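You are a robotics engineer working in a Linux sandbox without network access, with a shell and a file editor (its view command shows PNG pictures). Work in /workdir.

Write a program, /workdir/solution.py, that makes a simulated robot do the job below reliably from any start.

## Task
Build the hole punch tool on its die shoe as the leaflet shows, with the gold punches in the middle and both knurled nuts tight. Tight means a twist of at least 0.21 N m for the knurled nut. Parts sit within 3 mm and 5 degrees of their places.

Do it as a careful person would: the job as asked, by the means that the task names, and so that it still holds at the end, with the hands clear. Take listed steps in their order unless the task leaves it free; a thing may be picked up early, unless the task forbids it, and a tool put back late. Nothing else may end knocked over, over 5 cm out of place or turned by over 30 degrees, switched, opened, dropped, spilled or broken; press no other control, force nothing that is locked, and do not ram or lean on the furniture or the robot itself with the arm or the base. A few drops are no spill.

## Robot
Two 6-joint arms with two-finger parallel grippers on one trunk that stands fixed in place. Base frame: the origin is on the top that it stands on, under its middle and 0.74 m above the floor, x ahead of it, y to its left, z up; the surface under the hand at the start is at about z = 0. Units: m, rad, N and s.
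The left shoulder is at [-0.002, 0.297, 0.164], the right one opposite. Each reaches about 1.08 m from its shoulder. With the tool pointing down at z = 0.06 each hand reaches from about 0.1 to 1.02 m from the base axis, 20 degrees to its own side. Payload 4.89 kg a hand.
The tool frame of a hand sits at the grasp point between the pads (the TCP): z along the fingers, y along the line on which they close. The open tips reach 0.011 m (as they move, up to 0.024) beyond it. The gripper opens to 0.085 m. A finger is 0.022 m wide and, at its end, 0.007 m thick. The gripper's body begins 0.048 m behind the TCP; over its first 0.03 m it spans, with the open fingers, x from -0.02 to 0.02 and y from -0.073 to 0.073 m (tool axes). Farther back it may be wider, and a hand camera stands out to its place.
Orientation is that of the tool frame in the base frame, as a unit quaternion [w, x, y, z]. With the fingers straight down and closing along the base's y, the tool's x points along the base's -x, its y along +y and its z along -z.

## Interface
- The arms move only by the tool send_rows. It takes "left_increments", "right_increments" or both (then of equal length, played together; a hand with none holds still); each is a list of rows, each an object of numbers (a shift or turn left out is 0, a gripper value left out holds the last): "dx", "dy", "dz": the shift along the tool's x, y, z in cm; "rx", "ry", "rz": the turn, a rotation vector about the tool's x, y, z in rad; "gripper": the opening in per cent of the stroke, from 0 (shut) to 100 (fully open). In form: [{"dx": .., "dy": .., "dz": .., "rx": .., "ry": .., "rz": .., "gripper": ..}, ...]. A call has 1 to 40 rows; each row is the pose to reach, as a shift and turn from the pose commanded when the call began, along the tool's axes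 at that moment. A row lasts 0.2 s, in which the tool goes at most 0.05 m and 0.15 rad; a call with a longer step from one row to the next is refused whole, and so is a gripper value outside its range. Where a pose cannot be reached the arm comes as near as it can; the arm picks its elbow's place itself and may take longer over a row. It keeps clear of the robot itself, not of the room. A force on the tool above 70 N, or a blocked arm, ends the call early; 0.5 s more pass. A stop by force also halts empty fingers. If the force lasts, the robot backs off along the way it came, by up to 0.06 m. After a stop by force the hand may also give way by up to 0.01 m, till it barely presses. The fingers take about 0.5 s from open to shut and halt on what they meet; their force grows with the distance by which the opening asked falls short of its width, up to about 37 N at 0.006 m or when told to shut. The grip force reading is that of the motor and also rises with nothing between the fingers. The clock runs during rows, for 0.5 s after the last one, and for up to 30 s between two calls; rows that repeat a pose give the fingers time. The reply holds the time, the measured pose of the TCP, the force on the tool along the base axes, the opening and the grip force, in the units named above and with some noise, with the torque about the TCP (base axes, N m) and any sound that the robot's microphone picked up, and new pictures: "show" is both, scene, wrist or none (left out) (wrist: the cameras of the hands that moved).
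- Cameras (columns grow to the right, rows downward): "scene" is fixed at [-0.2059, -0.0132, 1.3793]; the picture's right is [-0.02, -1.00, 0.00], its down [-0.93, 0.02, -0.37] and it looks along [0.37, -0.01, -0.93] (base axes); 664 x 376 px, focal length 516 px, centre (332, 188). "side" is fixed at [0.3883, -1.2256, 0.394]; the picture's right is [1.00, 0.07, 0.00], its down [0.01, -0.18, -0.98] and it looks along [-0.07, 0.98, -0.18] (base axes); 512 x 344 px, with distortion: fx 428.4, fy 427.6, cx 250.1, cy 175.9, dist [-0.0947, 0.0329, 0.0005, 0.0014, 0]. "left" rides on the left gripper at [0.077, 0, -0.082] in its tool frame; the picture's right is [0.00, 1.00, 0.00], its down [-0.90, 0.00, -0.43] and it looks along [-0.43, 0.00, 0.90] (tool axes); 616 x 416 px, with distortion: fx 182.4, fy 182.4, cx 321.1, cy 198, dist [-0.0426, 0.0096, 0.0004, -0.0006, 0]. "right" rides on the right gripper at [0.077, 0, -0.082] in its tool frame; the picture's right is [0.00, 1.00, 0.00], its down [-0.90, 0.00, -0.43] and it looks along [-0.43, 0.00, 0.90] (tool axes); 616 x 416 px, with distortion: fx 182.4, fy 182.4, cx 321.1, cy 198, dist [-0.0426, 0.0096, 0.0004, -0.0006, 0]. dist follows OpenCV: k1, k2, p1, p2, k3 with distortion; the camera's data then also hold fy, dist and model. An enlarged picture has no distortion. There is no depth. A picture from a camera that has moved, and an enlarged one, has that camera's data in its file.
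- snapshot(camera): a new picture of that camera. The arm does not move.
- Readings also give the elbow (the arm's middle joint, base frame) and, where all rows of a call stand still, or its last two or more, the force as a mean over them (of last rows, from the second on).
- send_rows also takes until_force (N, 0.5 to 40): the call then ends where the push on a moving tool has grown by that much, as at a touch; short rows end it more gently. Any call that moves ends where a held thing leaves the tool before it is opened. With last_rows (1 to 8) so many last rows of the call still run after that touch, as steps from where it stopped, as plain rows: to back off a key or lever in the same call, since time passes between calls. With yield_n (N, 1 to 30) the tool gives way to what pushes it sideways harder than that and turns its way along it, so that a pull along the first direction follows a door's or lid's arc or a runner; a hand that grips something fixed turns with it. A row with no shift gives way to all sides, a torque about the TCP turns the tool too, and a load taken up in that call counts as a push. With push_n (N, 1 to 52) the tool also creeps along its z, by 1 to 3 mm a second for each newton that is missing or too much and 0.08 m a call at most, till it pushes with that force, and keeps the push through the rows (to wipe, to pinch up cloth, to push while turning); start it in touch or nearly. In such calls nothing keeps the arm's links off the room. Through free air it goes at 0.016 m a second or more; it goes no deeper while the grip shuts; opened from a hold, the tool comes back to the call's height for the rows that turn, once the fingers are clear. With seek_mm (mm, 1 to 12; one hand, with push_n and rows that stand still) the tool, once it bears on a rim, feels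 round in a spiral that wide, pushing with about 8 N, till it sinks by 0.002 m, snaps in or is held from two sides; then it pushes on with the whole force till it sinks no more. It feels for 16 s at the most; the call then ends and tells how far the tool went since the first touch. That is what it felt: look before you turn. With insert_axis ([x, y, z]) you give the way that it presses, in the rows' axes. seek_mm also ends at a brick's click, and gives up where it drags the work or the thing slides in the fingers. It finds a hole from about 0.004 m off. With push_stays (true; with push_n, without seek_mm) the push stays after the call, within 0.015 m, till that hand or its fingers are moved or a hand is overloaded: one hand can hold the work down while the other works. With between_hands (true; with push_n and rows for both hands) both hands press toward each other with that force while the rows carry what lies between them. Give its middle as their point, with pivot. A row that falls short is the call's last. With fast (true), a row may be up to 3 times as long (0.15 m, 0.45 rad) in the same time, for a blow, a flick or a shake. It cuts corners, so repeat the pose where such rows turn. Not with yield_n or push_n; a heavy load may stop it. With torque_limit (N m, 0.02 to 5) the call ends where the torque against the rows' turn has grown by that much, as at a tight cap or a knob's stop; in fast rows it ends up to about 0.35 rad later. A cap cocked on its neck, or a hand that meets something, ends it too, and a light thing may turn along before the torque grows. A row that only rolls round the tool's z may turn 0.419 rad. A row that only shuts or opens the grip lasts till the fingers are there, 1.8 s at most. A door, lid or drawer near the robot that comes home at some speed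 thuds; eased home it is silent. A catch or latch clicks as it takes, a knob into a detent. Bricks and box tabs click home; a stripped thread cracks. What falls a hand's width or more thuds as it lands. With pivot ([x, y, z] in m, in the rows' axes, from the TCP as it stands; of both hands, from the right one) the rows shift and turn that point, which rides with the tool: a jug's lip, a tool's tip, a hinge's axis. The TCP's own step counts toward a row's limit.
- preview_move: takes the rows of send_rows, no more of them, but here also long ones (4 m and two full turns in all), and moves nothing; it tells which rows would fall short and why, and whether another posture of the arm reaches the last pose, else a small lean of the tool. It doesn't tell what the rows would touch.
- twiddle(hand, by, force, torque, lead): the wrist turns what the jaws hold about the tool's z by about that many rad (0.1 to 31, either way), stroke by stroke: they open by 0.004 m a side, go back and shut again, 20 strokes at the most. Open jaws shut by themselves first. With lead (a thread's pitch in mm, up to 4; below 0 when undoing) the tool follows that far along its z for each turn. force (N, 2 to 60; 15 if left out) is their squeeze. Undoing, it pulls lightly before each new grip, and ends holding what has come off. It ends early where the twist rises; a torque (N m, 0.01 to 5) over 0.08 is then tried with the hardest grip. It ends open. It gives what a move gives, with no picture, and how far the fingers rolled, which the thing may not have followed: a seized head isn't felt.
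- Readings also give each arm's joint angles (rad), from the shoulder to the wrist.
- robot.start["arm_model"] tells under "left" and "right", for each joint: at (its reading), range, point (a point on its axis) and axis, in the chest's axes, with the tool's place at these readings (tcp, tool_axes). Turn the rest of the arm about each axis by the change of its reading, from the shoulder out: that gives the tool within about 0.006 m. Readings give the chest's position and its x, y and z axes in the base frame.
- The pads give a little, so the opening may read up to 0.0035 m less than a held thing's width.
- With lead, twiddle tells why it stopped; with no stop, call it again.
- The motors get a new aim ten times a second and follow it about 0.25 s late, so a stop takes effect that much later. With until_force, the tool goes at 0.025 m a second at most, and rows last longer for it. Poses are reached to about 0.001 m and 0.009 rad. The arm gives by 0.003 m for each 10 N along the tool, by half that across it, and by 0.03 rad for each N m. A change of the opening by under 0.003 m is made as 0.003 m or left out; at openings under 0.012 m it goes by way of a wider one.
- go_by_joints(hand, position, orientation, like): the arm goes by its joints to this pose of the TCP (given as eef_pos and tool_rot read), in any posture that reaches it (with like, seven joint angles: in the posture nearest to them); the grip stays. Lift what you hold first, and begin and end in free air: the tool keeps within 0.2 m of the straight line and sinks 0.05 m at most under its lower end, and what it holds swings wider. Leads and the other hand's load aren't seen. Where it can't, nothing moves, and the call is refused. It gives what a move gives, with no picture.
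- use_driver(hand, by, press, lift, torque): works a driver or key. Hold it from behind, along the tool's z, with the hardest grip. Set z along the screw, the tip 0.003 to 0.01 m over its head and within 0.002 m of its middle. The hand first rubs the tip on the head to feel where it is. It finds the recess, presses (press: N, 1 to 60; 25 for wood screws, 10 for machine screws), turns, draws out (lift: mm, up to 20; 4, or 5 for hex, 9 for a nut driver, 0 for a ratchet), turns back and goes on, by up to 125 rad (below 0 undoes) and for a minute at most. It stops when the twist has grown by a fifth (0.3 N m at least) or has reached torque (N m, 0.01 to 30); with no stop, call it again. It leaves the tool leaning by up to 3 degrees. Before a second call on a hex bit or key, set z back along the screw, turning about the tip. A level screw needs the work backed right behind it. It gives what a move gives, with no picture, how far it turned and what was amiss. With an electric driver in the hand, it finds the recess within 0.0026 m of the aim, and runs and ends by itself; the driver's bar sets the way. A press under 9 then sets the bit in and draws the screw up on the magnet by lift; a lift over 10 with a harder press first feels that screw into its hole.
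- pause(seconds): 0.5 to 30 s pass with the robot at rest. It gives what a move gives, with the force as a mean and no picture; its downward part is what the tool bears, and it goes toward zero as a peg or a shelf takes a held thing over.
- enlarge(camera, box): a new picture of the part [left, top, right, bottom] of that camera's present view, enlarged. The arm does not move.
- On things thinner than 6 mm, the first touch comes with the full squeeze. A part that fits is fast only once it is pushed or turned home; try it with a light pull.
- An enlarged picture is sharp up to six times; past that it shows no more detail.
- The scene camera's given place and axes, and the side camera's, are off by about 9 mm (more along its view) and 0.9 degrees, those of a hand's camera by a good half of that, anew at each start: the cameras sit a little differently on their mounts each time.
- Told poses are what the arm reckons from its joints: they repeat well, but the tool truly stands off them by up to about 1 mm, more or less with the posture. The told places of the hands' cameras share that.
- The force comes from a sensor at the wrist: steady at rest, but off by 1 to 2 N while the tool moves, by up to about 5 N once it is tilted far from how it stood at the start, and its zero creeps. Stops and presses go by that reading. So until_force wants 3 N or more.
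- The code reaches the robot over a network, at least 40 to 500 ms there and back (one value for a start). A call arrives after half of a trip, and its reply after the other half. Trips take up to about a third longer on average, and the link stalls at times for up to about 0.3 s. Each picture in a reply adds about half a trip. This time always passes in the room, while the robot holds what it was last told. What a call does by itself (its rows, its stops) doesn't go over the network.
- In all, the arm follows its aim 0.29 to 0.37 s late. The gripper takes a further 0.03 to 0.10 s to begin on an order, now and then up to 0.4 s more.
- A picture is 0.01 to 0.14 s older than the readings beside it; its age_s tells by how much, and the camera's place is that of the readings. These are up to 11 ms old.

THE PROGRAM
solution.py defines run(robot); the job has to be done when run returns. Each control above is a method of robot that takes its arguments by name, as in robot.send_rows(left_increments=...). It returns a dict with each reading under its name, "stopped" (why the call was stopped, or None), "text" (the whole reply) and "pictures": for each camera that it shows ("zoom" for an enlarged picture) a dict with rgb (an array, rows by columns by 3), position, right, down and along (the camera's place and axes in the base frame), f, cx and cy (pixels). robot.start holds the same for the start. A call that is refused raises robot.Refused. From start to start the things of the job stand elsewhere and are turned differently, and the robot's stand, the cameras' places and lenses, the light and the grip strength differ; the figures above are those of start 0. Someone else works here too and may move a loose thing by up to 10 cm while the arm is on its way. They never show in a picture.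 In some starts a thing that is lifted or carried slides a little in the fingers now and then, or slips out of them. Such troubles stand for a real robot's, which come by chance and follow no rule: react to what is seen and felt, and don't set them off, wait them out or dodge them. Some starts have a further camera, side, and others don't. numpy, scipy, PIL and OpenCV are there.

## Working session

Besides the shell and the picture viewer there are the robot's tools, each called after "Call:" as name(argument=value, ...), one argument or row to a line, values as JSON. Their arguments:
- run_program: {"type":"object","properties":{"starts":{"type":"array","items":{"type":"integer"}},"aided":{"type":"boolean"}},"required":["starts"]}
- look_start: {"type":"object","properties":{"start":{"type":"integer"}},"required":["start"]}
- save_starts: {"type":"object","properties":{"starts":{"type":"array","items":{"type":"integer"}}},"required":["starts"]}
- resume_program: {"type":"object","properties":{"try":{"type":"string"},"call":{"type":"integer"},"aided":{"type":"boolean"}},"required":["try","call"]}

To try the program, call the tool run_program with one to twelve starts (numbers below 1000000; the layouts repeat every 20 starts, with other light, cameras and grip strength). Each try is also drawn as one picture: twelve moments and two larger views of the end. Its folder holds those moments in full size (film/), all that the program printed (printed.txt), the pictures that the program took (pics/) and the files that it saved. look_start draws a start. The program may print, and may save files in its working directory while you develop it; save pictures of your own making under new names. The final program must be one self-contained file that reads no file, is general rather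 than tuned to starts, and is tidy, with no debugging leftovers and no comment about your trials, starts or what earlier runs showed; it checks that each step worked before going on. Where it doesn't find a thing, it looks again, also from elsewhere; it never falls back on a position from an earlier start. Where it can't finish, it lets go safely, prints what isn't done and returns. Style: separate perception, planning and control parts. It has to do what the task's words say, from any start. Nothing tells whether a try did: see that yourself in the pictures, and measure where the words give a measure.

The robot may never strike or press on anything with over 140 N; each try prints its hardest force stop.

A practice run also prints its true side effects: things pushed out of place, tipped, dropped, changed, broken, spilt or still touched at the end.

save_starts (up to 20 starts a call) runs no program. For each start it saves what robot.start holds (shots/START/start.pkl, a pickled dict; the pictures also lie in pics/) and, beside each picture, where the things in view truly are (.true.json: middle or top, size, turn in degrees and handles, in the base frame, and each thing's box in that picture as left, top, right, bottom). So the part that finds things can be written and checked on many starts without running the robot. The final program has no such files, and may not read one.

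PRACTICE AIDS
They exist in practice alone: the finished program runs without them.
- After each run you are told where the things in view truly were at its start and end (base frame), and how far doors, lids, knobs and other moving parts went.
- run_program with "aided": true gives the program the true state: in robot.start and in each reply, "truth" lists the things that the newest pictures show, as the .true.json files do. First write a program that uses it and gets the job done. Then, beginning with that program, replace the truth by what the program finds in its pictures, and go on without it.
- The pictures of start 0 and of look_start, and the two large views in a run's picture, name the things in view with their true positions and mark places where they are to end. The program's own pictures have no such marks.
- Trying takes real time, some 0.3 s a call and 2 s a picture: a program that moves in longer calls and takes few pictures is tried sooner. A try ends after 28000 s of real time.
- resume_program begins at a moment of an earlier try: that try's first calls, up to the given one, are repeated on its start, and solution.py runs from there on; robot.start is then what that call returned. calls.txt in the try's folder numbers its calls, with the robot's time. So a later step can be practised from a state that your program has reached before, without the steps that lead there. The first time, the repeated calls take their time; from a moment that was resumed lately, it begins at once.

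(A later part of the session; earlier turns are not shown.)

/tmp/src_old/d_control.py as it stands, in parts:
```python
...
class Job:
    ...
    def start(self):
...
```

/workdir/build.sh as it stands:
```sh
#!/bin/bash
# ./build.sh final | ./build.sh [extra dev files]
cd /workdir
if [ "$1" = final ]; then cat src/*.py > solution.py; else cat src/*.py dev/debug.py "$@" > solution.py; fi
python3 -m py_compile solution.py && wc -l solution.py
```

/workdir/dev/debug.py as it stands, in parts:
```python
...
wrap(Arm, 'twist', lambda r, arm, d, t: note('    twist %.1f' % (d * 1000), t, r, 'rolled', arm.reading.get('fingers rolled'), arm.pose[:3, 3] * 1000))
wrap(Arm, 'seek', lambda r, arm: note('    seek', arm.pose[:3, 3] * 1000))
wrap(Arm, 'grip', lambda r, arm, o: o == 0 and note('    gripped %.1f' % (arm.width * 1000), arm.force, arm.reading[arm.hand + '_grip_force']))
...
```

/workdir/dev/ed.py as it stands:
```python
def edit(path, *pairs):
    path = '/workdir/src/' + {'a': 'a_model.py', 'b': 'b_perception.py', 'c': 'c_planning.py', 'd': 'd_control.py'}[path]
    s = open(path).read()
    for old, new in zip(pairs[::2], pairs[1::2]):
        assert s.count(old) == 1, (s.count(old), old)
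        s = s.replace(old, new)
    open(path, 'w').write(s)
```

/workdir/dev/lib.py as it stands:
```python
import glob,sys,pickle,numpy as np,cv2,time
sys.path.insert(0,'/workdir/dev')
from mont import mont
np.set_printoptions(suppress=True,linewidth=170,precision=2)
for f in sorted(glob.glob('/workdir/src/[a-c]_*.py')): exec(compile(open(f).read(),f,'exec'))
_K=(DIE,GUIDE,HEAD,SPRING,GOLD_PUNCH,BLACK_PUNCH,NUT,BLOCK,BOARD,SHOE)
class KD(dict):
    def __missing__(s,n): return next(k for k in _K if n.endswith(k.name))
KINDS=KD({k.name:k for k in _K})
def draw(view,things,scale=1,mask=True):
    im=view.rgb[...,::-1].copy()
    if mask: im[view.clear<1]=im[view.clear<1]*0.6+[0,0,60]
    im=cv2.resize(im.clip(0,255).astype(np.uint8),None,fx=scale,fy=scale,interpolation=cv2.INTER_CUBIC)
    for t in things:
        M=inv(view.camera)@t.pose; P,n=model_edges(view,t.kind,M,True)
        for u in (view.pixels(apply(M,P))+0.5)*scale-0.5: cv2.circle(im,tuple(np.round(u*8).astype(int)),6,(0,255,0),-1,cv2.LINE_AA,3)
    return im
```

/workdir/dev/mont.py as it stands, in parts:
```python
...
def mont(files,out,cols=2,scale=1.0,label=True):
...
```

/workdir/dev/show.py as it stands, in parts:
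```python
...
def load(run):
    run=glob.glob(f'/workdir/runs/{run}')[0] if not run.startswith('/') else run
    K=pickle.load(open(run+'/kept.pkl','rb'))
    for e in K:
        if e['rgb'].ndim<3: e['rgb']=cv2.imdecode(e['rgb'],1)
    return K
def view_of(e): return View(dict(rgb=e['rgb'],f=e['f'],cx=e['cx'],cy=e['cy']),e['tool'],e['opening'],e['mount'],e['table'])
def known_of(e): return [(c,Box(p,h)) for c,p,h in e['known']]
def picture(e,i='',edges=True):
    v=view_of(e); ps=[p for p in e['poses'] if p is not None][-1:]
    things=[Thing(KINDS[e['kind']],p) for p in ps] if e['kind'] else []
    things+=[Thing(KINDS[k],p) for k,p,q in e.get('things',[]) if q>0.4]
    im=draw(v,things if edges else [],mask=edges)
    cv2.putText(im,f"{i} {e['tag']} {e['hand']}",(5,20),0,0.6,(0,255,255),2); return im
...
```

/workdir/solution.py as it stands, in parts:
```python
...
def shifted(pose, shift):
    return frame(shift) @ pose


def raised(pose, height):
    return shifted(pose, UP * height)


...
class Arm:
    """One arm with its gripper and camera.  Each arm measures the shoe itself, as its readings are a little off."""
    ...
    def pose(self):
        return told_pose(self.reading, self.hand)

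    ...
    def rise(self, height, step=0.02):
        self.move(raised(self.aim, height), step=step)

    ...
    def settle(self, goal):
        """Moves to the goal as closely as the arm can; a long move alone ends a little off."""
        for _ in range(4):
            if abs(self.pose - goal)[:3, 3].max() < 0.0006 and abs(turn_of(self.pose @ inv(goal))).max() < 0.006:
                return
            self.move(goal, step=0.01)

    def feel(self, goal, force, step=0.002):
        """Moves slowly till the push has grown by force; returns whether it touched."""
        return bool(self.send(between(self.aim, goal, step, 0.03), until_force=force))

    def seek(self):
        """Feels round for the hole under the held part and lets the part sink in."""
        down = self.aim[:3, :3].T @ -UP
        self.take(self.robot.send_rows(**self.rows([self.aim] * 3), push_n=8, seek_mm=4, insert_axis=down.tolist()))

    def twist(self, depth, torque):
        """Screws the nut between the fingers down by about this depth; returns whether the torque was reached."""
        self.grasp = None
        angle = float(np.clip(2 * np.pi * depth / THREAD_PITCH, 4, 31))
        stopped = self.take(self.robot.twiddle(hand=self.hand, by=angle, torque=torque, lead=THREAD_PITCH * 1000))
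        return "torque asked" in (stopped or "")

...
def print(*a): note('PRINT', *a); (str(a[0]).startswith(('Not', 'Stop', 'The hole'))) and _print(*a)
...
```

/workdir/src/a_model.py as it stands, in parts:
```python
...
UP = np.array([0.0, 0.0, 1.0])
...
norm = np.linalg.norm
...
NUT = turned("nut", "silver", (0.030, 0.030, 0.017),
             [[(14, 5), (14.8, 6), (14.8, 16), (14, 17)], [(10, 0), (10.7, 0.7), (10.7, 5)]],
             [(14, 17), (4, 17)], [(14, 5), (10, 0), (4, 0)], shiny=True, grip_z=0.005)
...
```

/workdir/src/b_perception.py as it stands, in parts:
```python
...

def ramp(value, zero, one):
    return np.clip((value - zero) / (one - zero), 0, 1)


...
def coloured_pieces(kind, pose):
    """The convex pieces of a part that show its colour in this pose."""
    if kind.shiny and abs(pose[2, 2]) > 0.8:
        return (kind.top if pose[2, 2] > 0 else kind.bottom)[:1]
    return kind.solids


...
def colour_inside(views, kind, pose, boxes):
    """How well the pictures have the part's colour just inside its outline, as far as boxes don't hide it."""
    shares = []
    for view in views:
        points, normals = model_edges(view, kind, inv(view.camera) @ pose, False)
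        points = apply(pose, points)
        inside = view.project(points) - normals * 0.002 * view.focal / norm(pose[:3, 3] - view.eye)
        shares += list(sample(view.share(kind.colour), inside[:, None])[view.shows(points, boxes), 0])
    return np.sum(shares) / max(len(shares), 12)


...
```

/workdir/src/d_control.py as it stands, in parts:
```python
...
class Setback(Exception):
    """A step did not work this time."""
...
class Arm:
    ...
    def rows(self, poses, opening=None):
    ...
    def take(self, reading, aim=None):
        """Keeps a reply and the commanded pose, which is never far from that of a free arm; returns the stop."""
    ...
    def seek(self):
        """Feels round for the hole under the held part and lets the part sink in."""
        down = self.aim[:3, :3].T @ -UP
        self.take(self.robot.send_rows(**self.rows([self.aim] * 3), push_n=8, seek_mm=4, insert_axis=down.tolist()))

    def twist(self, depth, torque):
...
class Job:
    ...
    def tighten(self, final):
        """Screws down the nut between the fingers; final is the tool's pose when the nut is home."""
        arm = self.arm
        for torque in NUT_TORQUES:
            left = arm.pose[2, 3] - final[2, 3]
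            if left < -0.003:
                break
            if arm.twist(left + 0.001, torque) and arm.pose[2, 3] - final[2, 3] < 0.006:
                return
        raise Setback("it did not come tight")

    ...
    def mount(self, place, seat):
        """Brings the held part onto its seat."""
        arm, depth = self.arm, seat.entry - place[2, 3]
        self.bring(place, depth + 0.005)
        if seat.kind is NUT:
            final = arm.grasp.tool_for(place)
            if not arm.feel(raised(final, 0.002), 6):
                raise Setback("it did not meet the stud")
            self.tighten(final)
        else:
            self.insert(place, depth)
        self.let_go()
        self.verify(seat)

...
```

```bash
cd /workdir; grep -c INJ runs/028_*/notes.txt | tr '\n' ' '; python3 dev/stat.py 028 | grep -v "on purpose" | awk '!s[$0]++' | grep -v "check_grasp.*q 0.[6-9]\|INJ\|tilt 0 .* q 0.[6-9]\|w 30/54 | to table" | cut -c1-130
```

```text
runs/028_start101/notes.txt:3 runs/028_start102/notes.txt:2 runs/028_start103/notes.txt:3 runs/028_start105/notes.txt:5 runs/028_start106/notes.txt:5 runs/028_start107/notes.txt:3 runs/028_start108/notes.txt:5 runs/028_start109/notes.txt:2 028_start101 OK grip 36.40 seeks 0
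028_start102 OK grip 42.70 seeks 1
  slip at | thud [302.5 -54.2 148.8] [-0.4  0.2 -0.8] w 0.0
 PRINT The right spring: it slipped out of the fingers
 #32 solved 3 of 3 spring [247.3   2.6  11.6] tilt 90 yaw 58 q 0.62
  | grasp [-33.3 -37.2 -0. ] w 24/48 | to seat [329.5 -41.4 41. ] [-135. 52.7 -0. ]
  guide plate #56 check_grasp [ 0.  -0.1 -2.1] q 1.0
 #80 solved 2 of 3 black punch [431.  119.7 160.6] tilt 144 yaw -76 q 0.32
 #83 solved 3 of 3 black punch [485.  -70.5   7.1] tilt 90 yaw 7 q 0.61
 NO MOVE black punch [485.  -70.5   7.1] tilt 90 yaw 7 q 0.61
 SHOVE (array([472.2, -33.1,  29.3]), array([469.7, -98.1,  29.3]), array([ -2.2, -20.1,  -0. ]))
 #87 solved 2 of 3 black punch [430.4 118.7 159.9] tilt 147 yaw -46 q 0.34
 #90 solved 3 of 3 black punch [ 480.2 -124.4    6.9] tilt 90 yaw 174 q 0.71
  | grasp [ -2.1 -28.6 -0.4] w 40/52 | to table [ 340. -160. 7.] [45. 0. -0.]
 PRINT The left black punch: the fingers did not close on it
 #99 solved 2 of 3 black punch [462.8 158.8 112.7] tilt 98 yaw 17 q 0.14
 #102 solved 3 of 3 black punch [ 485.8 -134.7    7.1] tilt 90 yaw -171 q 0.73
 NO MOVE black punch [ 485.8 -134.7    7.1] tilt 90 yaw -171 q 0.73
 SHOVE (array([ 468. , -100.2,   29.3]), array([ 471.5, -135.1,   29.3]), array([  5.8, -20.1,  -0. ]))
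 #106 solved 3 of 3 black punch [ 488.3 -158.8    7. ] tilt 90 yaw -175 q 0.75
  | grasp [ 95.8 -11.5 -0. ] w 14/26 | to table [ 340. -160. 7.] [ 45. -11.4 -0. ]
 #114 solved 3 of 3 black punch [ 339.7 -159.9    7.1] tilt 90 yaw 140 q 0.54
 #117 solved 2 of 3 black punch [464.9 149.8 118.2] tilt 167 yaw 180 q 0.15
  | grasp [45.3 37.2 -0. ] w 14/38 | to seat [329.4 48.6 68. ] [ 90. -53.2 0. ]
  left black punch #122 check_grasp [ 0.1  0.1 -0. ] q 0.36
  left black punch #123 check_grasp [ 0.  -0.  -0.2] q 0.44
  right nut #130 confirm [2.3 0.3 0. ] q 0.96
  left nut #135 confirm [2.3 0.8 0. ] q 0.98
028_start103 OK grip 33.10 seeks 1
 #47 solved 3 of 3 gold punch [330.5   5.8  68.4] tilt 84 yaw 106 q 0.82
  | grasp [-69.9 -28.6 0. ] w 14/38 | to seat [330. 10.7 68. ] [-135. 55.7 -0. ]
  left gold punch #59 verify [0.1 0.  0.5] q 0.38
 SHOVE (array([392.9, -65.3,  27. ]), array([391.5,  29.7,  27. ]), array([ 0.8,  0. , -0. ]))
  head plate #88 check_grasp [-0.  -1.8  0.7] q 0.53
028_start105 OK grip 36.30 seeks 0
 #57 solved 3 of 3 gold punch [213.3   8.9   6.4] tilt 83 yaw -3 q 0.86
  | grasp [-49.9 28.6 -0. ] w 14/38 | to seat [330.1 10.3 68. ] [-90. -53.9 -0. ]
 #77 solved 3 of 3 black punch [ 296.9 -147.8   36.9] tilt 89 yaw -154 q 0.74
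  | grasp [125.6 37.2 -0. ] w 14/38 | to seat [329.6 -8.2 68. ] [ 90. -52.2 0. ]
  right black punch #84 verify [0. 0. 0.] q 0.0
 PRINT The left nut: it did not come tight
 #130 solved 3 of 3 nut [305.5 156.5  14.8] tilt 90 yaw 27 q 0.61
  | grasp [-118.3 0. -0.2] w 17/41 | to table [340. 180. 14.8] [-90. 0. -0.]
  left nut #135 check_grasp [-0.6  0.3 -0. ] q 0.33
 #138 solved 3 of 3 nut [340.4 188.2  14.8] tilt 90 yaw 69 q 0.63
  left nut #142 confirm [1.5 0.4 0. ] q 0.29
 PRINT The left nut: it is not where it was
 #145 solved 3 of 3 nut [340.9 188.1  15.1] tilt 92 yaw 13 q 0.48
 #148 solved 2 of 3 nut [288.5  31.2  13.1] tilt 45 yaw 0 q 0.00
  | grasp [ -9.5 -35.8 -18.6] w 30/42 | to table [340. 180. 14.7] [45. 55.1 -0. ]
  left nut #151 confirm [-0.  -0.2  0. ] q 0.52
  left nut #152 confirm [1.  0.2 0. ] q 0.32
 #155 solved 3 of 3 nut [342.3 187.9  16. ] tilt 101 yaw -10 q 0.46
  left nut #158 confirm [-3.3 -0.1  0. ] q 0.34
 #161 solved 3 of 3 nut [340.8 188.1  15.1] tilt 93 yaw -67 q 0.47
 #164 solved 2 of 3 nut [290.5  22.9   3. ] tilt 44 yaw -1 q 0.00
  left nut #167 confirm [-0.  -0.1  0. ] q 0.51
  left nut #168 confirm [1.2 0.2 0. ] q 0.3
 #171 solved 3 of 3 nut [340.6 187.9  14.9] tilt 91 yaw 69 q 0.60
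  left nut #175 confirm [ 1.3 -0.1  0. ] q 0.36
  left nut #176 check_grasp [1.4 0.  0. ] q 0.46
  left nut #178 confirm [-0.2 -4.8  0. ] q 0.95
028_start106 OK grip 42.60 seeks 0
  guide plate #45 confirm [-2.1 -0.6  0. ] q 0.01
 PRINT The guide plate: it is not where it was
 #68 solved 3 of 3 gold punch [398.4 -16.2   6.3] tilt 83 yaw -62 q 0.75
  | grasp [-1.9 0. -0. ] w 14/38 | to table [420. -60. 7.5] [90. 6.6 -0. ]
 #76 solved 3 of 3 gold punch [421.  -61.6   6.3] tilt 84 yaw 28 q 0.64
  | grasp [91.4 28.6 0. ] w 14/26 | to seat [328.8 29.3 68. ] [ 90. -54.9 -0. ]
  left gold punch #79 confirm [-0.7  0.8  0. ] q 0.53
  left gold punch #81 check_grasp [-0.  -0.8 -0.1] q 0.53
 #91 solved 2 of 3 black punch [446.7 148.5 126.7] tilt 27 yaw 35 q 0.11
 #109 solved 2 of 3 black punch [480.4 115.6   3.1] tilt 150 yaw -150 q 0.00
028_start107 OK grip 36.60 seeks 1
  right spring #25 confirm [0.7 2.6 0. ] q 0.83
  left spring #30 confirm [0.9 2.2 0. ] q 0.84
  slip at |  [452.3 280.   87.3] [ 0.1  0.  -0.9] w 0.0
 PRINT The head plate: it slipped out of the fingers
  right nut #93 check_grasp [0.  0.  0.1] q 0.52
028_start108 OK grip 31.20 seeks 0
 #85 solved 3 of 3 black punch [331.9   3.4  83.3] tilt 93 yaw -151 q 0.72
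  | grasp [-84.7 -37.2 -0. ] w 14/38 | to seat [330.4 -8.3 68. ] [90. 56.1 0. ]
 #100 solved 2 of 3 black punch [357.2  73.2  72.9] tilt 126 yaw -106 q 0.10
  slip at |  [395.7 195.6 141.3] [-0.1 -1.1 -1.1] w 0.0
  head plate #120 confirm [ 7.4 -0.   0. ] q 0.01
 PRINT The head plate: it is not where it was
  right nut #134 check_grasp [ 0.   0.  -0.1] q 0.48
  slip at |  [ 336.9 -118.4  135.3] [-0.2  0.   0.3] w 0.0
 PRINT The right nut: it slipped out of the fingers
 #142 solved 3 of 3 nut [ 410.3 -146.2    8.5] tilt 180 yaw 179 q 0.50
  right nut #146 confirm [-0.7  0.4  0. ] q 0.45
  right nut #147 check_grasp [ 0.  -0.   0.6] q 0.41
  right nut #148 check_grasp [-0.   0.  -0.1] q 0.43
 #150 solved 3 of 3 nut [ 340.  -160.1    8.5] tilt 180 yaw -174 q 0.53
 #153 solved 2 of 3 nut [300.6  23.4   9.3] tilt 80 yaw 39 q 0.00
  right nut #157 confirm [0.4 1.  0. ] q 0.52
  right nut #158 check_grasp [ 0.  -0.  -0.3] q 0.4
  right nut #159 check_grasp [ 0.4 -0.4 -0. ] q 0.47
 #161 solved 3 of 3 nut [ 300.2 -219.4   15. ] tilt 91 yaw 123 q 0.52
  right nut #165 confirm [-0.3  0.4  0. ] q 0.5
028_start109 OK grip 21.80 seeks 0
  die plate #21 confirm [-0.8  0.3  0. ] q 0.0
 PRINT The die plate: it is not where it was
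```

```bash
cd /workdir; awk '/^right nut/{p=1} p' runs/028_start105/notes.txt | grep -v "stock\|    left \[" | cut -c1-175 | sed 's/  */ /g' | head -120
```

```text
right nut 567.10 cpu 15.37
 move nut [111.5 -99.7 16.5] tilt 0 yaw 0 q 0.84 | grasp [90. 0. -0.] w 30/54 | to seat [329.6 -41.7 94.5] [90. 0. -0.]
 #106 confirm shift [0. 0.4 0. ] turn [0. 0. 0.] q 0.94
 #107 confirm shift [0. 0.2 0. ] turn [0. 0. 0.] q 0.96
 gripped 30.0 [ 0.4 -0.1 0.7] 35.70
 #108 check_grasp shift [0. 0. 1.3] turn [-0. 0. 0.] q 0.82
 #109 check_grasp shift [0. 0. 0.] turn [-0. 0. -0.] q 0.80
 stop feel the force on the tool changed by as much as was | [330.1 -42. 122.7] [ 0.6 -0.3 1.4] w 30.0
 twist 10.6 0.30 False rolled 19.20 [329.9 -41.7 119.3]
 twist 7.2 0.30 False rolled 15.71 [329.8 -42.2 115.2]
 stop twist the twist at the wrist rose to the torque asked | [329.9 -42.3 114.2] [ 0.5 -0.1 0.4] w 44.8
 twist 3.1 0.30 True rolled 2.27 [329.9 -42.3 114.2]
 #110 verify shift [0.2 0.1 1.8] turn [0. 0. 0.] q 0.90
left nut 752.40 cpu 15.92
 move nut [ 143.6 -164.1 16.5] tilt 0 yaw 0 q 0.90 | grasp [90. 0. -0.] w 30/54 | to seat [329.5 82.3 94.5] [90. 0. -0.]
 #111 confirm shift [-0.1 0.4 0. ] turn [0. 0. 0.] q 0.95
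 #112 confirm shift [-0.1 0.6 0. ] turn [0. 0. 0.] q 0.97
 gripped 30.0 [ 0.4 -0.7 0.8] 36.10
 #113 check_grasp shift [ 0. -0. 0.6] turn [-0. 0. 0.] q 0.91
INJ drop nut at [ 184.9 -109.1 134.9]
 stop bring None | thud [226.3 -54.1 134.8] [ 0.8 -0.2 0.4] w 38.0
 gripped 0.0 [ 0.3 -0.5 -0.1] 29.30
PRINT The left nut: dropped on purpose
left nut 784.00 cpu 16.74
 #117 blobs nut [[169.0, -121.0]]
 #118 solved 3 of 3 nut [ 172.6 -125.6 16.5] tilt 0 yaw -5 q 0.90
 move nut [ 172.6 -125.6 16.5] tilt 0 yaw -5 q 0.90 | grasp [90. 0. -0.] w 30/54 | to seat [329.5 82.3 94.5] [90. 0. -0.]
 #121 confirm shift [0.1 0.2 0. ] turn [ 0. 0. -0.] q 0.96
 #122 confirm shift [-0.3 0. 0. ] turn [ 0. 0. -0.] q 0.95
 gripped 29.3 [ 0.5 -0.5 0.6] 35.60
 #123 check_grasp shift [ 0. 0. -2.2] turn [ 0. 0. -0.] q 0.71
 #124 check_grasp shift [ 0. 0. -0.1] turn [ 0. -0. -0.] q 0.73
 stop feel the force on the tool changed by as much as was | [329. 82.2 124.4] [ 0.2 -0.2 1.1] w 29.3
 stop twist the grip shut on nothing | thud [329.5 82.5 120.8] [-0.2 -0.9 0.7] w 0.0
 twist 8.7 0.30 False rolled 3.32 [329.5 82.5 120.8]
 stop twist the jaws are shut, and hold nothing | [329.5 82.5 120.8] [-0.2 -0.6 0.5] w 0.0
 twist 5.1 0.30 False rolled 0.00 [329.5 82.5 120.8]
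 stop twist the jaws are shut, and hold nothing | [329.5 82.5 120.8] [-0.2 -0.9 0.4] w 0.0
 twist 5.1 0.30 False rolled 0.00 [329.5 82.5 120.8]
 stop twist the jaws are shut, and hold nothing | [329.5 82.5 120.8] [-0.2 -0.8 0.5] w 0.0
 twist 5.1 0.28 False rolled 0.00 [329.5 82.5 120.8]
 stop twist the jaws are shut, and hold nothing | [329.5 82.5 120.8] [-0.3 -0.7 0.3] w 0.0
 twist 5.1 0.26 False rolled 0.00 [329.5 82.5 120.8]
 stop twist the jaws are shut, and hold nothing | [329.5 82.5 120.8] [-0.1 -0.7 0.5] w 0.0
 twist 5.1 0.26 False rolled 0.00 [329.5 82.5 120.8]
 stop twist the jaws are shut, and hold nothing | [329.5 82.5 120.8] [-0.4 -0.9 0.3] w 0.0
 twist 5.1 0.25 False rolled 0.00 [329.5 82.5 120.8]
 stop twist the jaws are shut, and hold nothing | [329.5 82.5 120.8] [-0.4 -0.8 0.5] w 0.0
 twist 5.1 0.24 False rolled 0.00 [329.5 82.5 120.8]
 stop twist the jaws are shut, and hold nothing | [329.5 82.5 120.8] [-0.1 -0.8 0.3] w 0.0
 twist 5.1 0.23 False rolled 0.00 [329.5 82.5 120.8]
 stop twist the jaws are shut, and hold nothing | [329.5 82.5 120.8] [-0.3 -0.8 0.5] w 0.0
 twist 5.1 0.23 False rolled 0.00 [329.5 82.5 120.8]
PRINT The left nut: it did not come tight
left nut 871.20 cpu 18.68
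 #128 blobs nut []
 #129 blobs nut [[306.0, 153.0], [289.0, 18.0]]
 #130 solved 3 of 3 nut [305.5 156.5 14.8] tilt 90 yaw 27 q 0.61
 move nut [305.5 156.5 14.8] tilt 90 yaw 27 q 0.61 | grasp [-118.3 0. -0.2] w 17/41 | to table [340. 180. 14.8] [-90. 0. -0.]
 #133 confirm shift [-0.3 -1. 0. ] turn [ 0. -0. -8.1] q 0.70
 #134 confirm shift [ 0.1 -0.5 0. ] turn [-0. 0. -9.3] q 0.79
 gripped 17.3 [-0.1 -0.2 0.9] 36.50
 #135 check_grasp shift [-0.6 0.3 -0. ] turn [-0. 0. -0.] q 0.33
 #136 check_grasp shift [-0.8 0. 0. ] turn [-0. 0. 0.] q 0.70
 stop feel the force on the tool changed by as much as was | [340.8 179.9 29.7] [-0.3 0.5 0.5] w 17.3
left nut 917.90 cpu 20.49
 #137 blobs nut [[342.0, 186.0], [289.0, 17.0]]
 #138 solved 3 of 3 nut [340.4 188.2 14.8] tilt 90 yaw 69 q 0.63
 move nut [340.4 188.2 14.8] tilt 90 yaw 69 q 0.63 | grasp [-10.9 -35.8 -18.6] w 30/54 | to table [340. 180. 14.4] [45. 52.9 0. ]
 #141 confirm shift [ 0.7 -0.2 0. ] turn [-0. -0. 4.6] q 0.61
 #142 confirm shift [1.5 0.4 0. ] turn [ -0. -0. -11.4] q 0.29
PRINT The left nut: it is not where it was
left nut 952.50 cpu 21.92
 #144 blobs nut [[342.0, 185.0], [289.0, 40.0]]
 #145 solved 3 of 3 nut [340.9 188.1 15.1] tilt 92 yaw 13 q 0.48
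 #148 solved 2 of 3 nut [288.5 31.2 13.1] tilt 45 yaw 0 q 0.00
 move nut [340.9 188.1 15.1] tilt 92 yaw 13 q 0.48 | grasp [ -9.5 -35.8 -18.6] w 30/42 | to table [340. 180. 14.7] [45. 55.1 -0. ]
 #151 confirm shift [-0. -0.2 0. ] turn [-0. -0. -1.5] q 0.52
 #152 confirm shift [1. 0.2 0. ] turn [ -0. -0. -21.5] q 0.32
PRINT The left nut: it is not where it was
left nut 998.90 cpu 24.19
 #154 blobs nut [[342.0, 185.0]]
 #155 solved 3 of 3 nut [342.3 187.9 16. ] tilt 101 yaw -10 q 0.46
 move nut [342.3 187.9 16. ] tilt 101 yaw -10 q 0.46 | grasp [-11.5 -43.9 -20.6] w 30/54 | to table [340. 180. 16.8] [45. 55.8 -0. ]
 #158 confirm shift [-3.3 -0.1 0. ] turn [ 0. 0. -5.6] q 0.34
PRINT The left nut: it is not where it was
left nut 1025.80 cpu 25.49
 #160 blobs nut [[342.0, 186.0], [289.0, 18.0]]
 #161 solved 3 of 3 nut [340.8 188.1 15.1] tilt 93 yaw -67 q 0.47
 #164 solved 2 of 3 nut [290.5 22.9 3. ] tilt 44 yaw -1 q 0.00
 move nut [340.8 188.1 15.1] tilt 93 yaw -67 q 0.47 | grasp [ -9.9 -35.8 -18.6] w 30/54 | to table [340. 180. 14.7] [45. 55.4 0. ]
 #167 confirm shift [-0. -0.1 0. ] turn [-0. 0. 9.5] q 0.51
 #168 confirm shift [1.2 0.2 0. ] turn [ 0. 0. -32.5] q 0.30
PRINT The left nut: it is not where it was
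left nut 1069.50 cpu 27.59
 #170 blobs nut [[342.0, 186.0], [289.0, 15.0]]
 #171 solved 3 of 3 nut [340.6 187.9 14.9] tilt 91 yaw 69 q 0.60
 move nut [340.6 187.9 14.9] tilt 91 yaw 69 q 0.60 | grasp [-10.9 -35.8 -18.6] w 30/54 | to table [340. 180. 14.5] [45. 53.3 0. ]
 #174 confirm shift [0.3 0.3 0. ] turn [ 0. -0. 5.1] q 0.60
 #175 confirm shift [ 1.3 -0.1 0. ] turn [ 0. 0. -11.9] q 0.36
 gripped 30.0 [-0.8 0. 0.4] 35.60
 #176 check_grasp shift [1.4 0. 0. ] turn [0. 0. 0.] q 0.46
 #177 check_grasp shift [-0. 0. 0.2] turn [-0. -0. 0.] q 0.95
 stop feel the force on the tool changed by as much as was | [354.2 193.3 23. ] [0.5 0.2 0.9] w 30.0
left nut 1110.20 cpu 29.04
 move nut [340. 180. 8.5] tilt 0 yaw -121 q 1.00 | grasp [-90. 0. -0.] w 30/54 | to seat [330.1 81.8 94.5] [-90. 0. 0.]
 #178 confirm shift [-0.2 -4.8 0. ] turn [ 0. -0. -0.] q 0.95
 #179 confirm shift [0. 0.2 0. ] turn [ 0. -0. -0.] q 0.93
 gripped 29.3 [-0.2 0.2 0. ] 36.10
 #180 check_grasp shift [-0. -0. -0.] turn [ 0. -0. 0.] q 0.75
 #181 check_grasp shift [-0. 0. -0.1] turn [0. 0. 0.] q 0.76
 stop feel the force on the tool changed by as much as was | [330.1 81.6 122.7] [-0.5 0.1 0.3] w 29.3
 twist 9.2 0.30 False rolled 17.28 [329.7 81.8 119. ]
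 twist 5.5 0.30 False rolled 15.71 [329.7 82.1 115.8]
 stop twist the twist at the wrist rose to the torque asked | [330. 82. 114.2] [-0.4 0. 0.3] w 44.5
 twist 2.3 0.30 True rolled 4.89 [330. 82. 114.2]
 #182 verify shift [0. 0.1 0.9] turn [0. 0. 0.] q 0.91
PRINT The hole punch tool is built and both nuts are tight.
```

```bash
cd /workdir; grep -n twiddle runs/028_start105/calls.txt | head -5 | cut -c1-80
cat > dev/exp.py <<'E'

np.set_printoptions(suppress=True, precision=1)
def resumed(robot, hand):
    robot.start['pictures'] = robot.snapshot(camera=hand)['pictures']
    robot.start.setdefault('arm_model', {hand: {'point': [[0.06, 0.42 if hand == 'left' else -0.42, 0.0]]}})
    robot.start.setdefault('chest position', [0, 0, 0.164])
    return Arm(robot, hand)
def say(arm, tag):
    s = str(arm.reading.get('stopped')); s = s[s.find('):') + 2:] if '):' in s else s
    print(tag, '%.0f' % arm.reading['clock'], arm.pose[:3, 3] * 1000, arm.force, s[:110])
E
cat > dev/e1.py <<'E'
def run(robot):
    arm = resumed(robot, 'right'); say(arm, 'start'); p0 = arm.pose
    for dx, dy in ((0, 0), (0, 0.001), (0, -0.001), (0, 0.002), (0, -0.002), (0.001, 0), (-0.001, 0), (0.002, 0), (0, 0)):
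        arm.rise(0.006); g = shifted(p0, (dx, dy, 0.005)); arm.settle(g)
        arm.feel(raised(g, -0.012), 6); print(dx * 1000, dy * 1000, arm.pose[:3, 3] * 1000, arm.force)
    arm.seek(); say(arm, 'seek')
    arm.seek(); say(arm, 'seek')
    print(arm.twist(0.002, 0.3)); say(arm, 'twist')
E
cat src/*.py dev/exp.py dev/e1.py > solution.py
```

```text
358:358 662.4 s twiddle
359:359 724.2 s twiddle
360:360 749.4 s twiddle
412:412 842.4 s twiddle
413:413 844.8 s twiddle
```

Call:
resume_program(
  try="028_start105",
  call=411,
)

```text
start 105: the program ran to its end; ended at 927 s after 46 calls; force stops 0; side effects: none; picture: runs/029_start105/film.png
truly, at the start (base frame, m): black die plate middle [0.215, 0.218, 0.006], turned -70.0 degrees; silver guide plate middle [0.3, 0.28, 0.006], turned -83.0 degrees; blue head plate middle [0.406, 0.301, 0.005], turned -66.0 degrees; thin black punch middle [0.309, -0.179, 0.024], turned -86.0 degrees; thick gold punch middle [0.315, -0.25, 0.024], turned -86.0 degrees; thick gold punch middle [0.306, -0.143, 0.024], turned -86.0 degrees; thin black punch middle [0.312, -0.214, 0.024], turned -86.0 degrees; red die spring middle [0.16, -0.075, 0.023], turned -64.0 degrees; red die spring middle [0.192, -0.14, 0.023], turned -64.0 degrees; knurled nut middle [0.112, -0.1, 0.017], turned -64.0 degrees; knurled nut middle [0.144, -0.164, 0.017], turned -64.0 degrees; leaflet middle [0.572, -0.029, 0.133], turned -84.0 degrees; punch block middle [0.311, -0.196, 0.015], turned -86.0 degrees
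truly, at the end (base frame, m): black die plate middle [0.33, 0.02, 0.026], turned -90.0 degrees; silver guide plate middle [0.33, 0.02, 0.056], turned -90.0 degrees; blue head plate middle [0.33, 0.02, 0.082], turned -90.0 degrees; thin black punch middle [0.33, -0.008, 0.056], turned -105.0 degrees; thick gold punch middle [0.33, 0.01, 0.056], turned 165.0 degrees; thick gold punch middle [0.33, 0.03, 0.056], turned -85.0 degrees; thin black punch middle [0.33, 0.049, 0.056], turned -85.0 degrees; red die spring middle [0.33, -0.042, 0.035], turned -68.0 degrees; red die spring middle [0.329, 0.083, 0.035], turned -67.0 degrees; knurled nut middle [0.33, -0.042, 0.095], turned -83.0 degrees; knurled nut middle [0.33, 0.082, 0.101], turned 68.0 degrees; leaflet middle [0.572, -0.029, 0.133], turned -84.0 degrees; parts board middle [0.149, -0.121, 0.011], turned -65.0 degrees; punch block middle [0.31, -0.196, 0.015], turned -86.0 degrees
start 822 [328.9  82.6 124.2] [ 0.2 -0.2  1.1]  the force on the tool changed by as much as was asked; the commanded pose now lies on the row's line, as far 
0 0 [328.9  82.2 124.4] [ 0.  -0.8  0.9]
0 1.0 [329.9  83.8 123.4] [ 1.4 -0.1  0.7]
0 -1.0 [328.   81.2 124.6] [ 0.4 -0.5  1.2]
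0 2.0 [329.6  84.2 123.5] [ 0.8 -0.3  0.7]
0 -2.0 [329.1  80.7 124.9] [ 0.2 -0.7  1.3]
1.0 0 [329.8  83.  124.2] [0.2 0.1 0.8]
-1.0 0 [327.8  82.  125.6] [-0.4 -0.6  1.2]
2.0 0 [329.9  83.  125.2] [ 0.2 -0.8 -0.3]
0 0 [329.8  82.6 124.9] [0.4 0.  0.7]
seek 883 [329.8  83.  124.7] [ 0.6 -1.1  0.7]  it sank and bears again, or is held from two sides; the commanded pose is now the measured one
seek 888 [329.8  82.8 124.6] [ 0.5 -0.9  1. ]  it sank and bears again, or is held from two sides; the commanded pose is now the measured one
False
twist 927 [330.   82.4 122. ] [ 0.1 -0.7  0.2] None
```

```bash
cd /workdir; cat > dev/e1.py <<'E'
def run(robot):
    arm = resumed(robot, 'right'); say(arm, 'start')
    print(arm.twist(0.002, 0.3)); say(arm, 'twist'); print(arm.reading['text'][-900:])
E
cat src/*.py dev/exp.py dev/e1.py > solution.py; cd dev; python3 show.py 028_start105 109,122,123,124
```

```text
(no output)
```

Call:
resume_program(
  try="028_start105",
  call=411,
)

```text
start 105: the program ran to its end; ended at 843 s after 2 calls; force stops 0; side effects: none; picture: runs/030_start105/film.png
truly, at the start (base frame, m): black die plate middle [0.215, 0.218, 0.006], turned -70.0 degrees; silver guide plate middle [0.3, 0.28, 0.006], turned -83.0 degrees; blue head plate middle [0.406, 0.301, 0.005], turned -66.0 degrees; thin black punch middle [0.309, -0.179, 0.024], turned -86.0 degrees; thick gold punch middle [0.315, -0.25, 0.024], turned -86.0 degrees; thick gold punch middle [0.306, -0.143, 0.024], turned -86.0 degrees; thin black punch middle [0.312, -0.214, 0.024], turned -86.0 degrees; red die spring middle [0.16, -0.075, 0.023], turned -64.0 degrees; red die spring middle [0.192, -0.14, 0.023], turned -64.0 degrees; knurled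 nut middle [0.112, -0.1, 0.017], turned -64.0 degrees; knurled nut middle [0.144, -0.164, 0.017], turned -64.0 degrees; leaflet middle [0.572, -0.029, 0.133], turned -84.0 degrees; punch block middle [0.311, -0.196, 0.015], turned -86.0 degrees
truly, at the end (base frame, m): black die plate middle [0.33, 0.02, 0.026], turned -90.0 degrees; silver guide plate middle [0.33, 0.02, 0.056], turned -90.0 degrees; blue head plate middle [0.33, 0.02, 0.082], turned -90.0 degrees; red die spring middle [0.33, -0.042, 0.035], turned -68.0 degrees; red die spring middle [0.329, 0.083, 0.035], turned -67.0 degrees; knurled nut middle [0.33, -0.042, 0.095], turned -83.0 degrees; knurled nut middle [0.013, 0.182, 0.015], turned 170.0 degrees; leaflet middle [0.572, -0.029, 0.133], turned -84.0 degrees; parts board middle [0.149, -0.121, 0.011], turned -65.0 degrees; punch block middle [0.31, -0.196, 0.015], turned -86.0 degrees
start 822 [328.9  82.6 124.2] [ 0.2 -0.2  1.1]  the force on the tool changed by as much as was asked; the commanded pose now lies on the row's line, as far 
False
twist 843 [329.9  82.2 121. ] [ 0.6 -0.6  0.2] the grip shut on nothing
clock: 843.0
left_eef_pos: [0.3297, 0.2603, 0.3397]
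left_tool_rot: [-0.001, -0.001, 1.0, -0.002]
left_contact_force: [0.5, -0.4, -0.3]
left_mean force: [0.38, -0.37, -0.25]
left_ft_torque: [0.06, 0.07, -0.01]
left_width: 0.0485
left_grip_force: 0.0
left_joint angles: [0.091, -0.506, 0.0, 1.958, 1.45, 1.567, 0.093]
left_elbow: [-0.1459, 0.4319, 0.5358]
right_eef_pos: [0.3299, 0.0822, 0.121]
right_tool_rot: [0.0, -0.642, 0.767, 0.003]
right_contact_force: [0.6, -0.6, 0.2]
right_mean force: [0.55, -0.77, 0.39]
right_ft_torque: [0.05, 0.08, -0.01]
right_width: 0.0
right_grip_force: 26.4
right_joint angles: [0.838, 0.29, 0.0, 1.841, 2.131, 1.564, -0.557]
right_elbow: [0.1361, -0.3251, 0.5709]
chest position: [0.0, 0.0001, 0.1639]
chest axes: [[1.0, 0.0, 0.0], [0.0, 1.0, 0.0], [0.0, 0.0, 1.0]]
heard: thud
fingers rolled: 3.316
strokes: 2
stopped: the grip shut on nothing
```

View /workdir/pics/m.png

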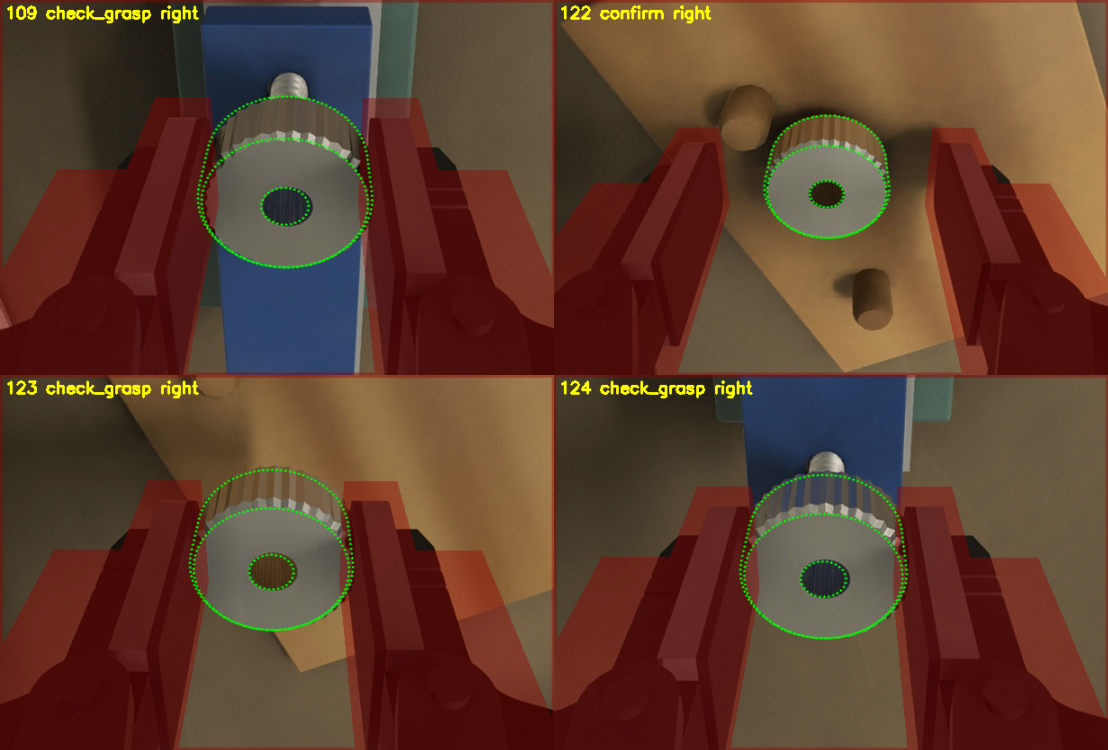

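```bash
cd /workdir; cat > dev/e1.py <<'E'
def run(robot):
    arm = resumed(robot, 'right'); say(arm, 'start')
    arm.seek(); say(arm, 'seek'); print([l for l in arm.reading['text'].split('\n') if not l.startswith(('left', 'right', 'chest', 'clock', 'stopped'))])
    print(arm.twist(0.002, 0.3)); say(arm, 'twist'); print(arm.reading['strokes'], arm.reading['fingers rolled'])
E
cat src/*.py dev/exp.py dev/e1.py > solution.py
```

```text
(no output)
```

Call:
resume_program(
  try="028_start105",
  call=411,
)

```text
start 105: the program ran to its end; ended at 868 s after 3 calls; force stops 0; side effects: none; picture: runs/031_start105/film.png
truly, at the start (base frame, m): black die plate middle [0.215, 0.218, 0.006], turned -70.0 degrees; silver guide plate middle [0.3, 0.28, 0.006], turned -83.0 degrees; blue head plate middle [0.406, 0.301, 0.005], turned -66.0 degrees; thin black punch middle [0.309, -0.179, 0.024], turned -86.0 degrees; thick gold punch middle [0.315, -0.25, 0.024], turned -86.0 degrees; thick gold punch middle [0.306, -0.143, 0.024], turned -86.0 degrees; thin black punch middle [0.312, -0.214, 0.024], turned -86.0 degrees; red die spring middle [0.16, -0.075, 0.023], turned -64.0 degrees; red die spring middle [0.192, -0.14, 0.023], turned -64.0 degrees; knurled nut middle [0.112, -0.1, 0.017], turned -64.0 degrees; knurled nut middle [0.144, -0.164, 0.017], turned -64.0 degrees; leaflet middle [0.572, -0.029, 0.133], turned -84.0 degrees; punch block middle [0.311, -0.196, 0.015], turned -86.0 degrees
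truly, at the end (base frame, m): black die plate middle [0.33, 0.02, 0.026], turned -90.0 degrees; silver guide plate middle [0.33, 0.02, 0.056], turned -90.0 degrees; blue head plate middle [0.33, 0.02, 0.082], turned -90.0 degrees; red die spring middle [0.33, -0.042, 0.035], turned -68.0 degrees; red die spring middle [0.329, 0.083, 0.035], turned -67.0 degrees; knurled nut middle [0.33, -0.042, 0.095], turned -83.0 degrees; knurled nut middle [0.33, 0.082, 0.101], turned 68.0 degrees; leaflet middle [0.572, -0.029, 0.133], turned -84.0 degrees; parts board middle [0.149, -0.121, 0.011], turned -65.0 degrees; punch block middle [0.31, -0.196, 0.015], turned -86.0 degrees
start 822 [328.9  82.6 124.2] [ 0.2 -0.2  1.1]  the force on the tool changed by as much as was asked; the commanded pose now lies on the row's line, as far 
seek 828 [330.1  82.5 122.7] [0.9 0.2 1.5]  it sank and bears again, or is held from two sides; the commanded pose is now the measured one
['the right tool went since the first touch: [0.0011, 0.0002, -0.0016]']
False
twist 868 [330.1  81.8 120.2] [ 0.2 -0.4 -0.1] None
5 10.053
```

```bash
cd /workdir; grep -h -B1 "^    seek" runs/02*/notes.txt | grep stop | cut -c1-70 | sed 's/stop [a-z]* //' | sort | uniq -c; cd dev; python3 - <<'E'
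from show import *
ims=[]
for run,idx in (('028_start105',[138,139,140,141,142,175]),('028_start108',[142,146,161])):
    K=load(run); ims+=[picture(K[i],f'{run[-3:]}/{i}') for i in idx]
    for i in idx:
        e=K[i]; v=view_of(e); print(i, 'colour %.2f'%colour_inside([v],NUT,e['poses'][-1],[b for _,b in known_of(e) if norm(b.pose[:3,3]-e['poses'][-1][:3,3])>0.02]))
mont(ims,'/workdir/pics/m.png',3,0.7)
E
```

```text
      5        it sank and bears again, or is held from two si |  [3
138 colour 0.54
139 colour 0.53
140 colour 0.57
141 colour 0.41
142 colour 0.10
175 colour 0.17
142 colour 0.74
146 colour 0.90
161 colour 0.40
```

View /workdir/pics/m.png

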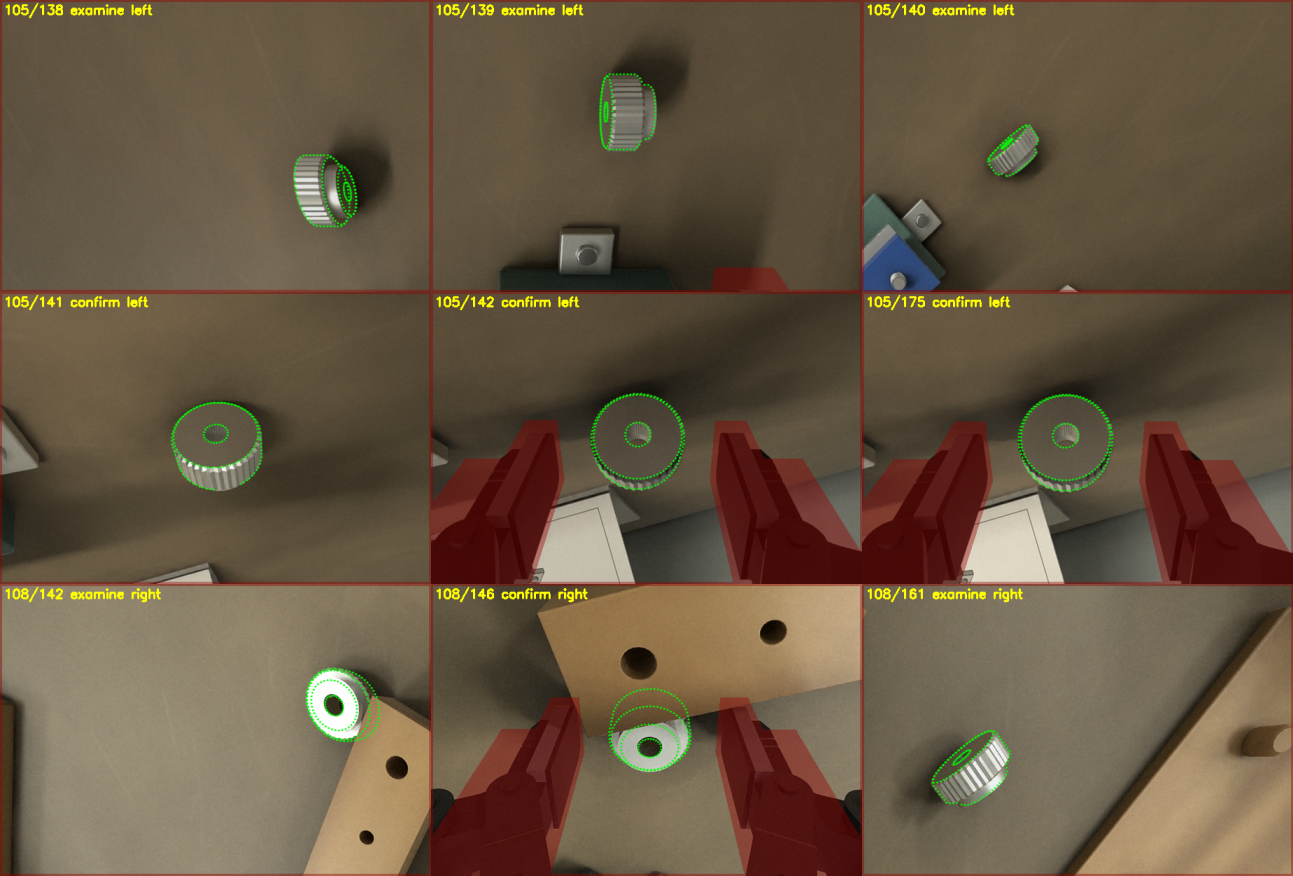

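```bash
cd /workdir/dev; python3 - <<'E'
from ed import edit
edit('b', '''    """How well the pictures have the part's colour just inside its outline, as far as boxes don't hide it."""
''', '''    """How well the pictures have the part's colour just inside its outline, as far as boxes don't hide it.

    A shiny part that lies on its side may mirror the table all over, so less is asked of it.
    """
''',
'''    return np.sum(shares) / max(len(shares), 12)
''', '''    least = 0.3 if kind.shiny and abs(pose[2, 2]) <= LEVEL else 0.0
    return max(least, np.sum(shares) / max(len(shares), 12))
''',
'''    if kind.shiny and abs(pose[2, 2]) > 0.8:''', '''    if kind.shiny and abs(pose[2, 2]) > LEVEL:''',
'''def ramp(value, zero, one):''', '''LEVEL = 0.8  # A face counts as level where the cosine of its tilt is above this.


def ramp(value, zero, one):''')
edit('d', '''        """Feels round for the hole under the held part and lets the part sink in."""
        down = self.aim[:3, :3].T @ -UP
        self.take(self.robot.send_rows(**self.rows([self.aim] * 3), push_n=8, seek_mm=4, insert_axis=down.tolist()))
''', '''        """Feels round till the held part sinks into its hole or onto its stud; returns whether it did."""
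        down = self.aim[:3, :3].T @ -UP
        reading = self.robot.send_rows(**self.rows([self.aim] * 3), push_n=8, seek_mm=4, insert_axis=down.tolist())
        return "sank and bears" in (self.take(reading) or "")
''',
'''            if left < -0.003:
                break
''', '''            if left < -0.003 or arm.width < NUT.size[0] / 2:
                break
''',
'''            if not arm.feel(raised(final, 0.002), 6):
                raise Setback("it did not meet the stud")
''', '''            if not (arm.feel(raised(final, 0.002), 6) and (arm.seek() or arm.seek())):
                raise Setback("it did not find the stud")
''')
E
cd /workdir; sed -i "s/note('    seek', arm.pose\[:3, 3\] \* 1000))/note('    seek', r, arm.pose[:3, 3] * 1000, [l[-28:] for l in arm.reading['text'].split('\\\\n') if 'first touch' in l], float(arm.reading['clock']), '' if r else arm.reading['stopped']))/" dev/debug.py; grep -n "'seek'" dev/debug.py
./build.sh dev/inject.py
```

```text
49:wrap(Arm, 'seek', lambda r, arm: note('    seek', r, arm.pose[:3, 3] * 1000, [l[-28:] for l in arm.reading['text'].split('\n') if 'first touch' in l], float(arm.reading['clock']), '' if r else arm.reading['stopped']))
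1789 solution.py
```

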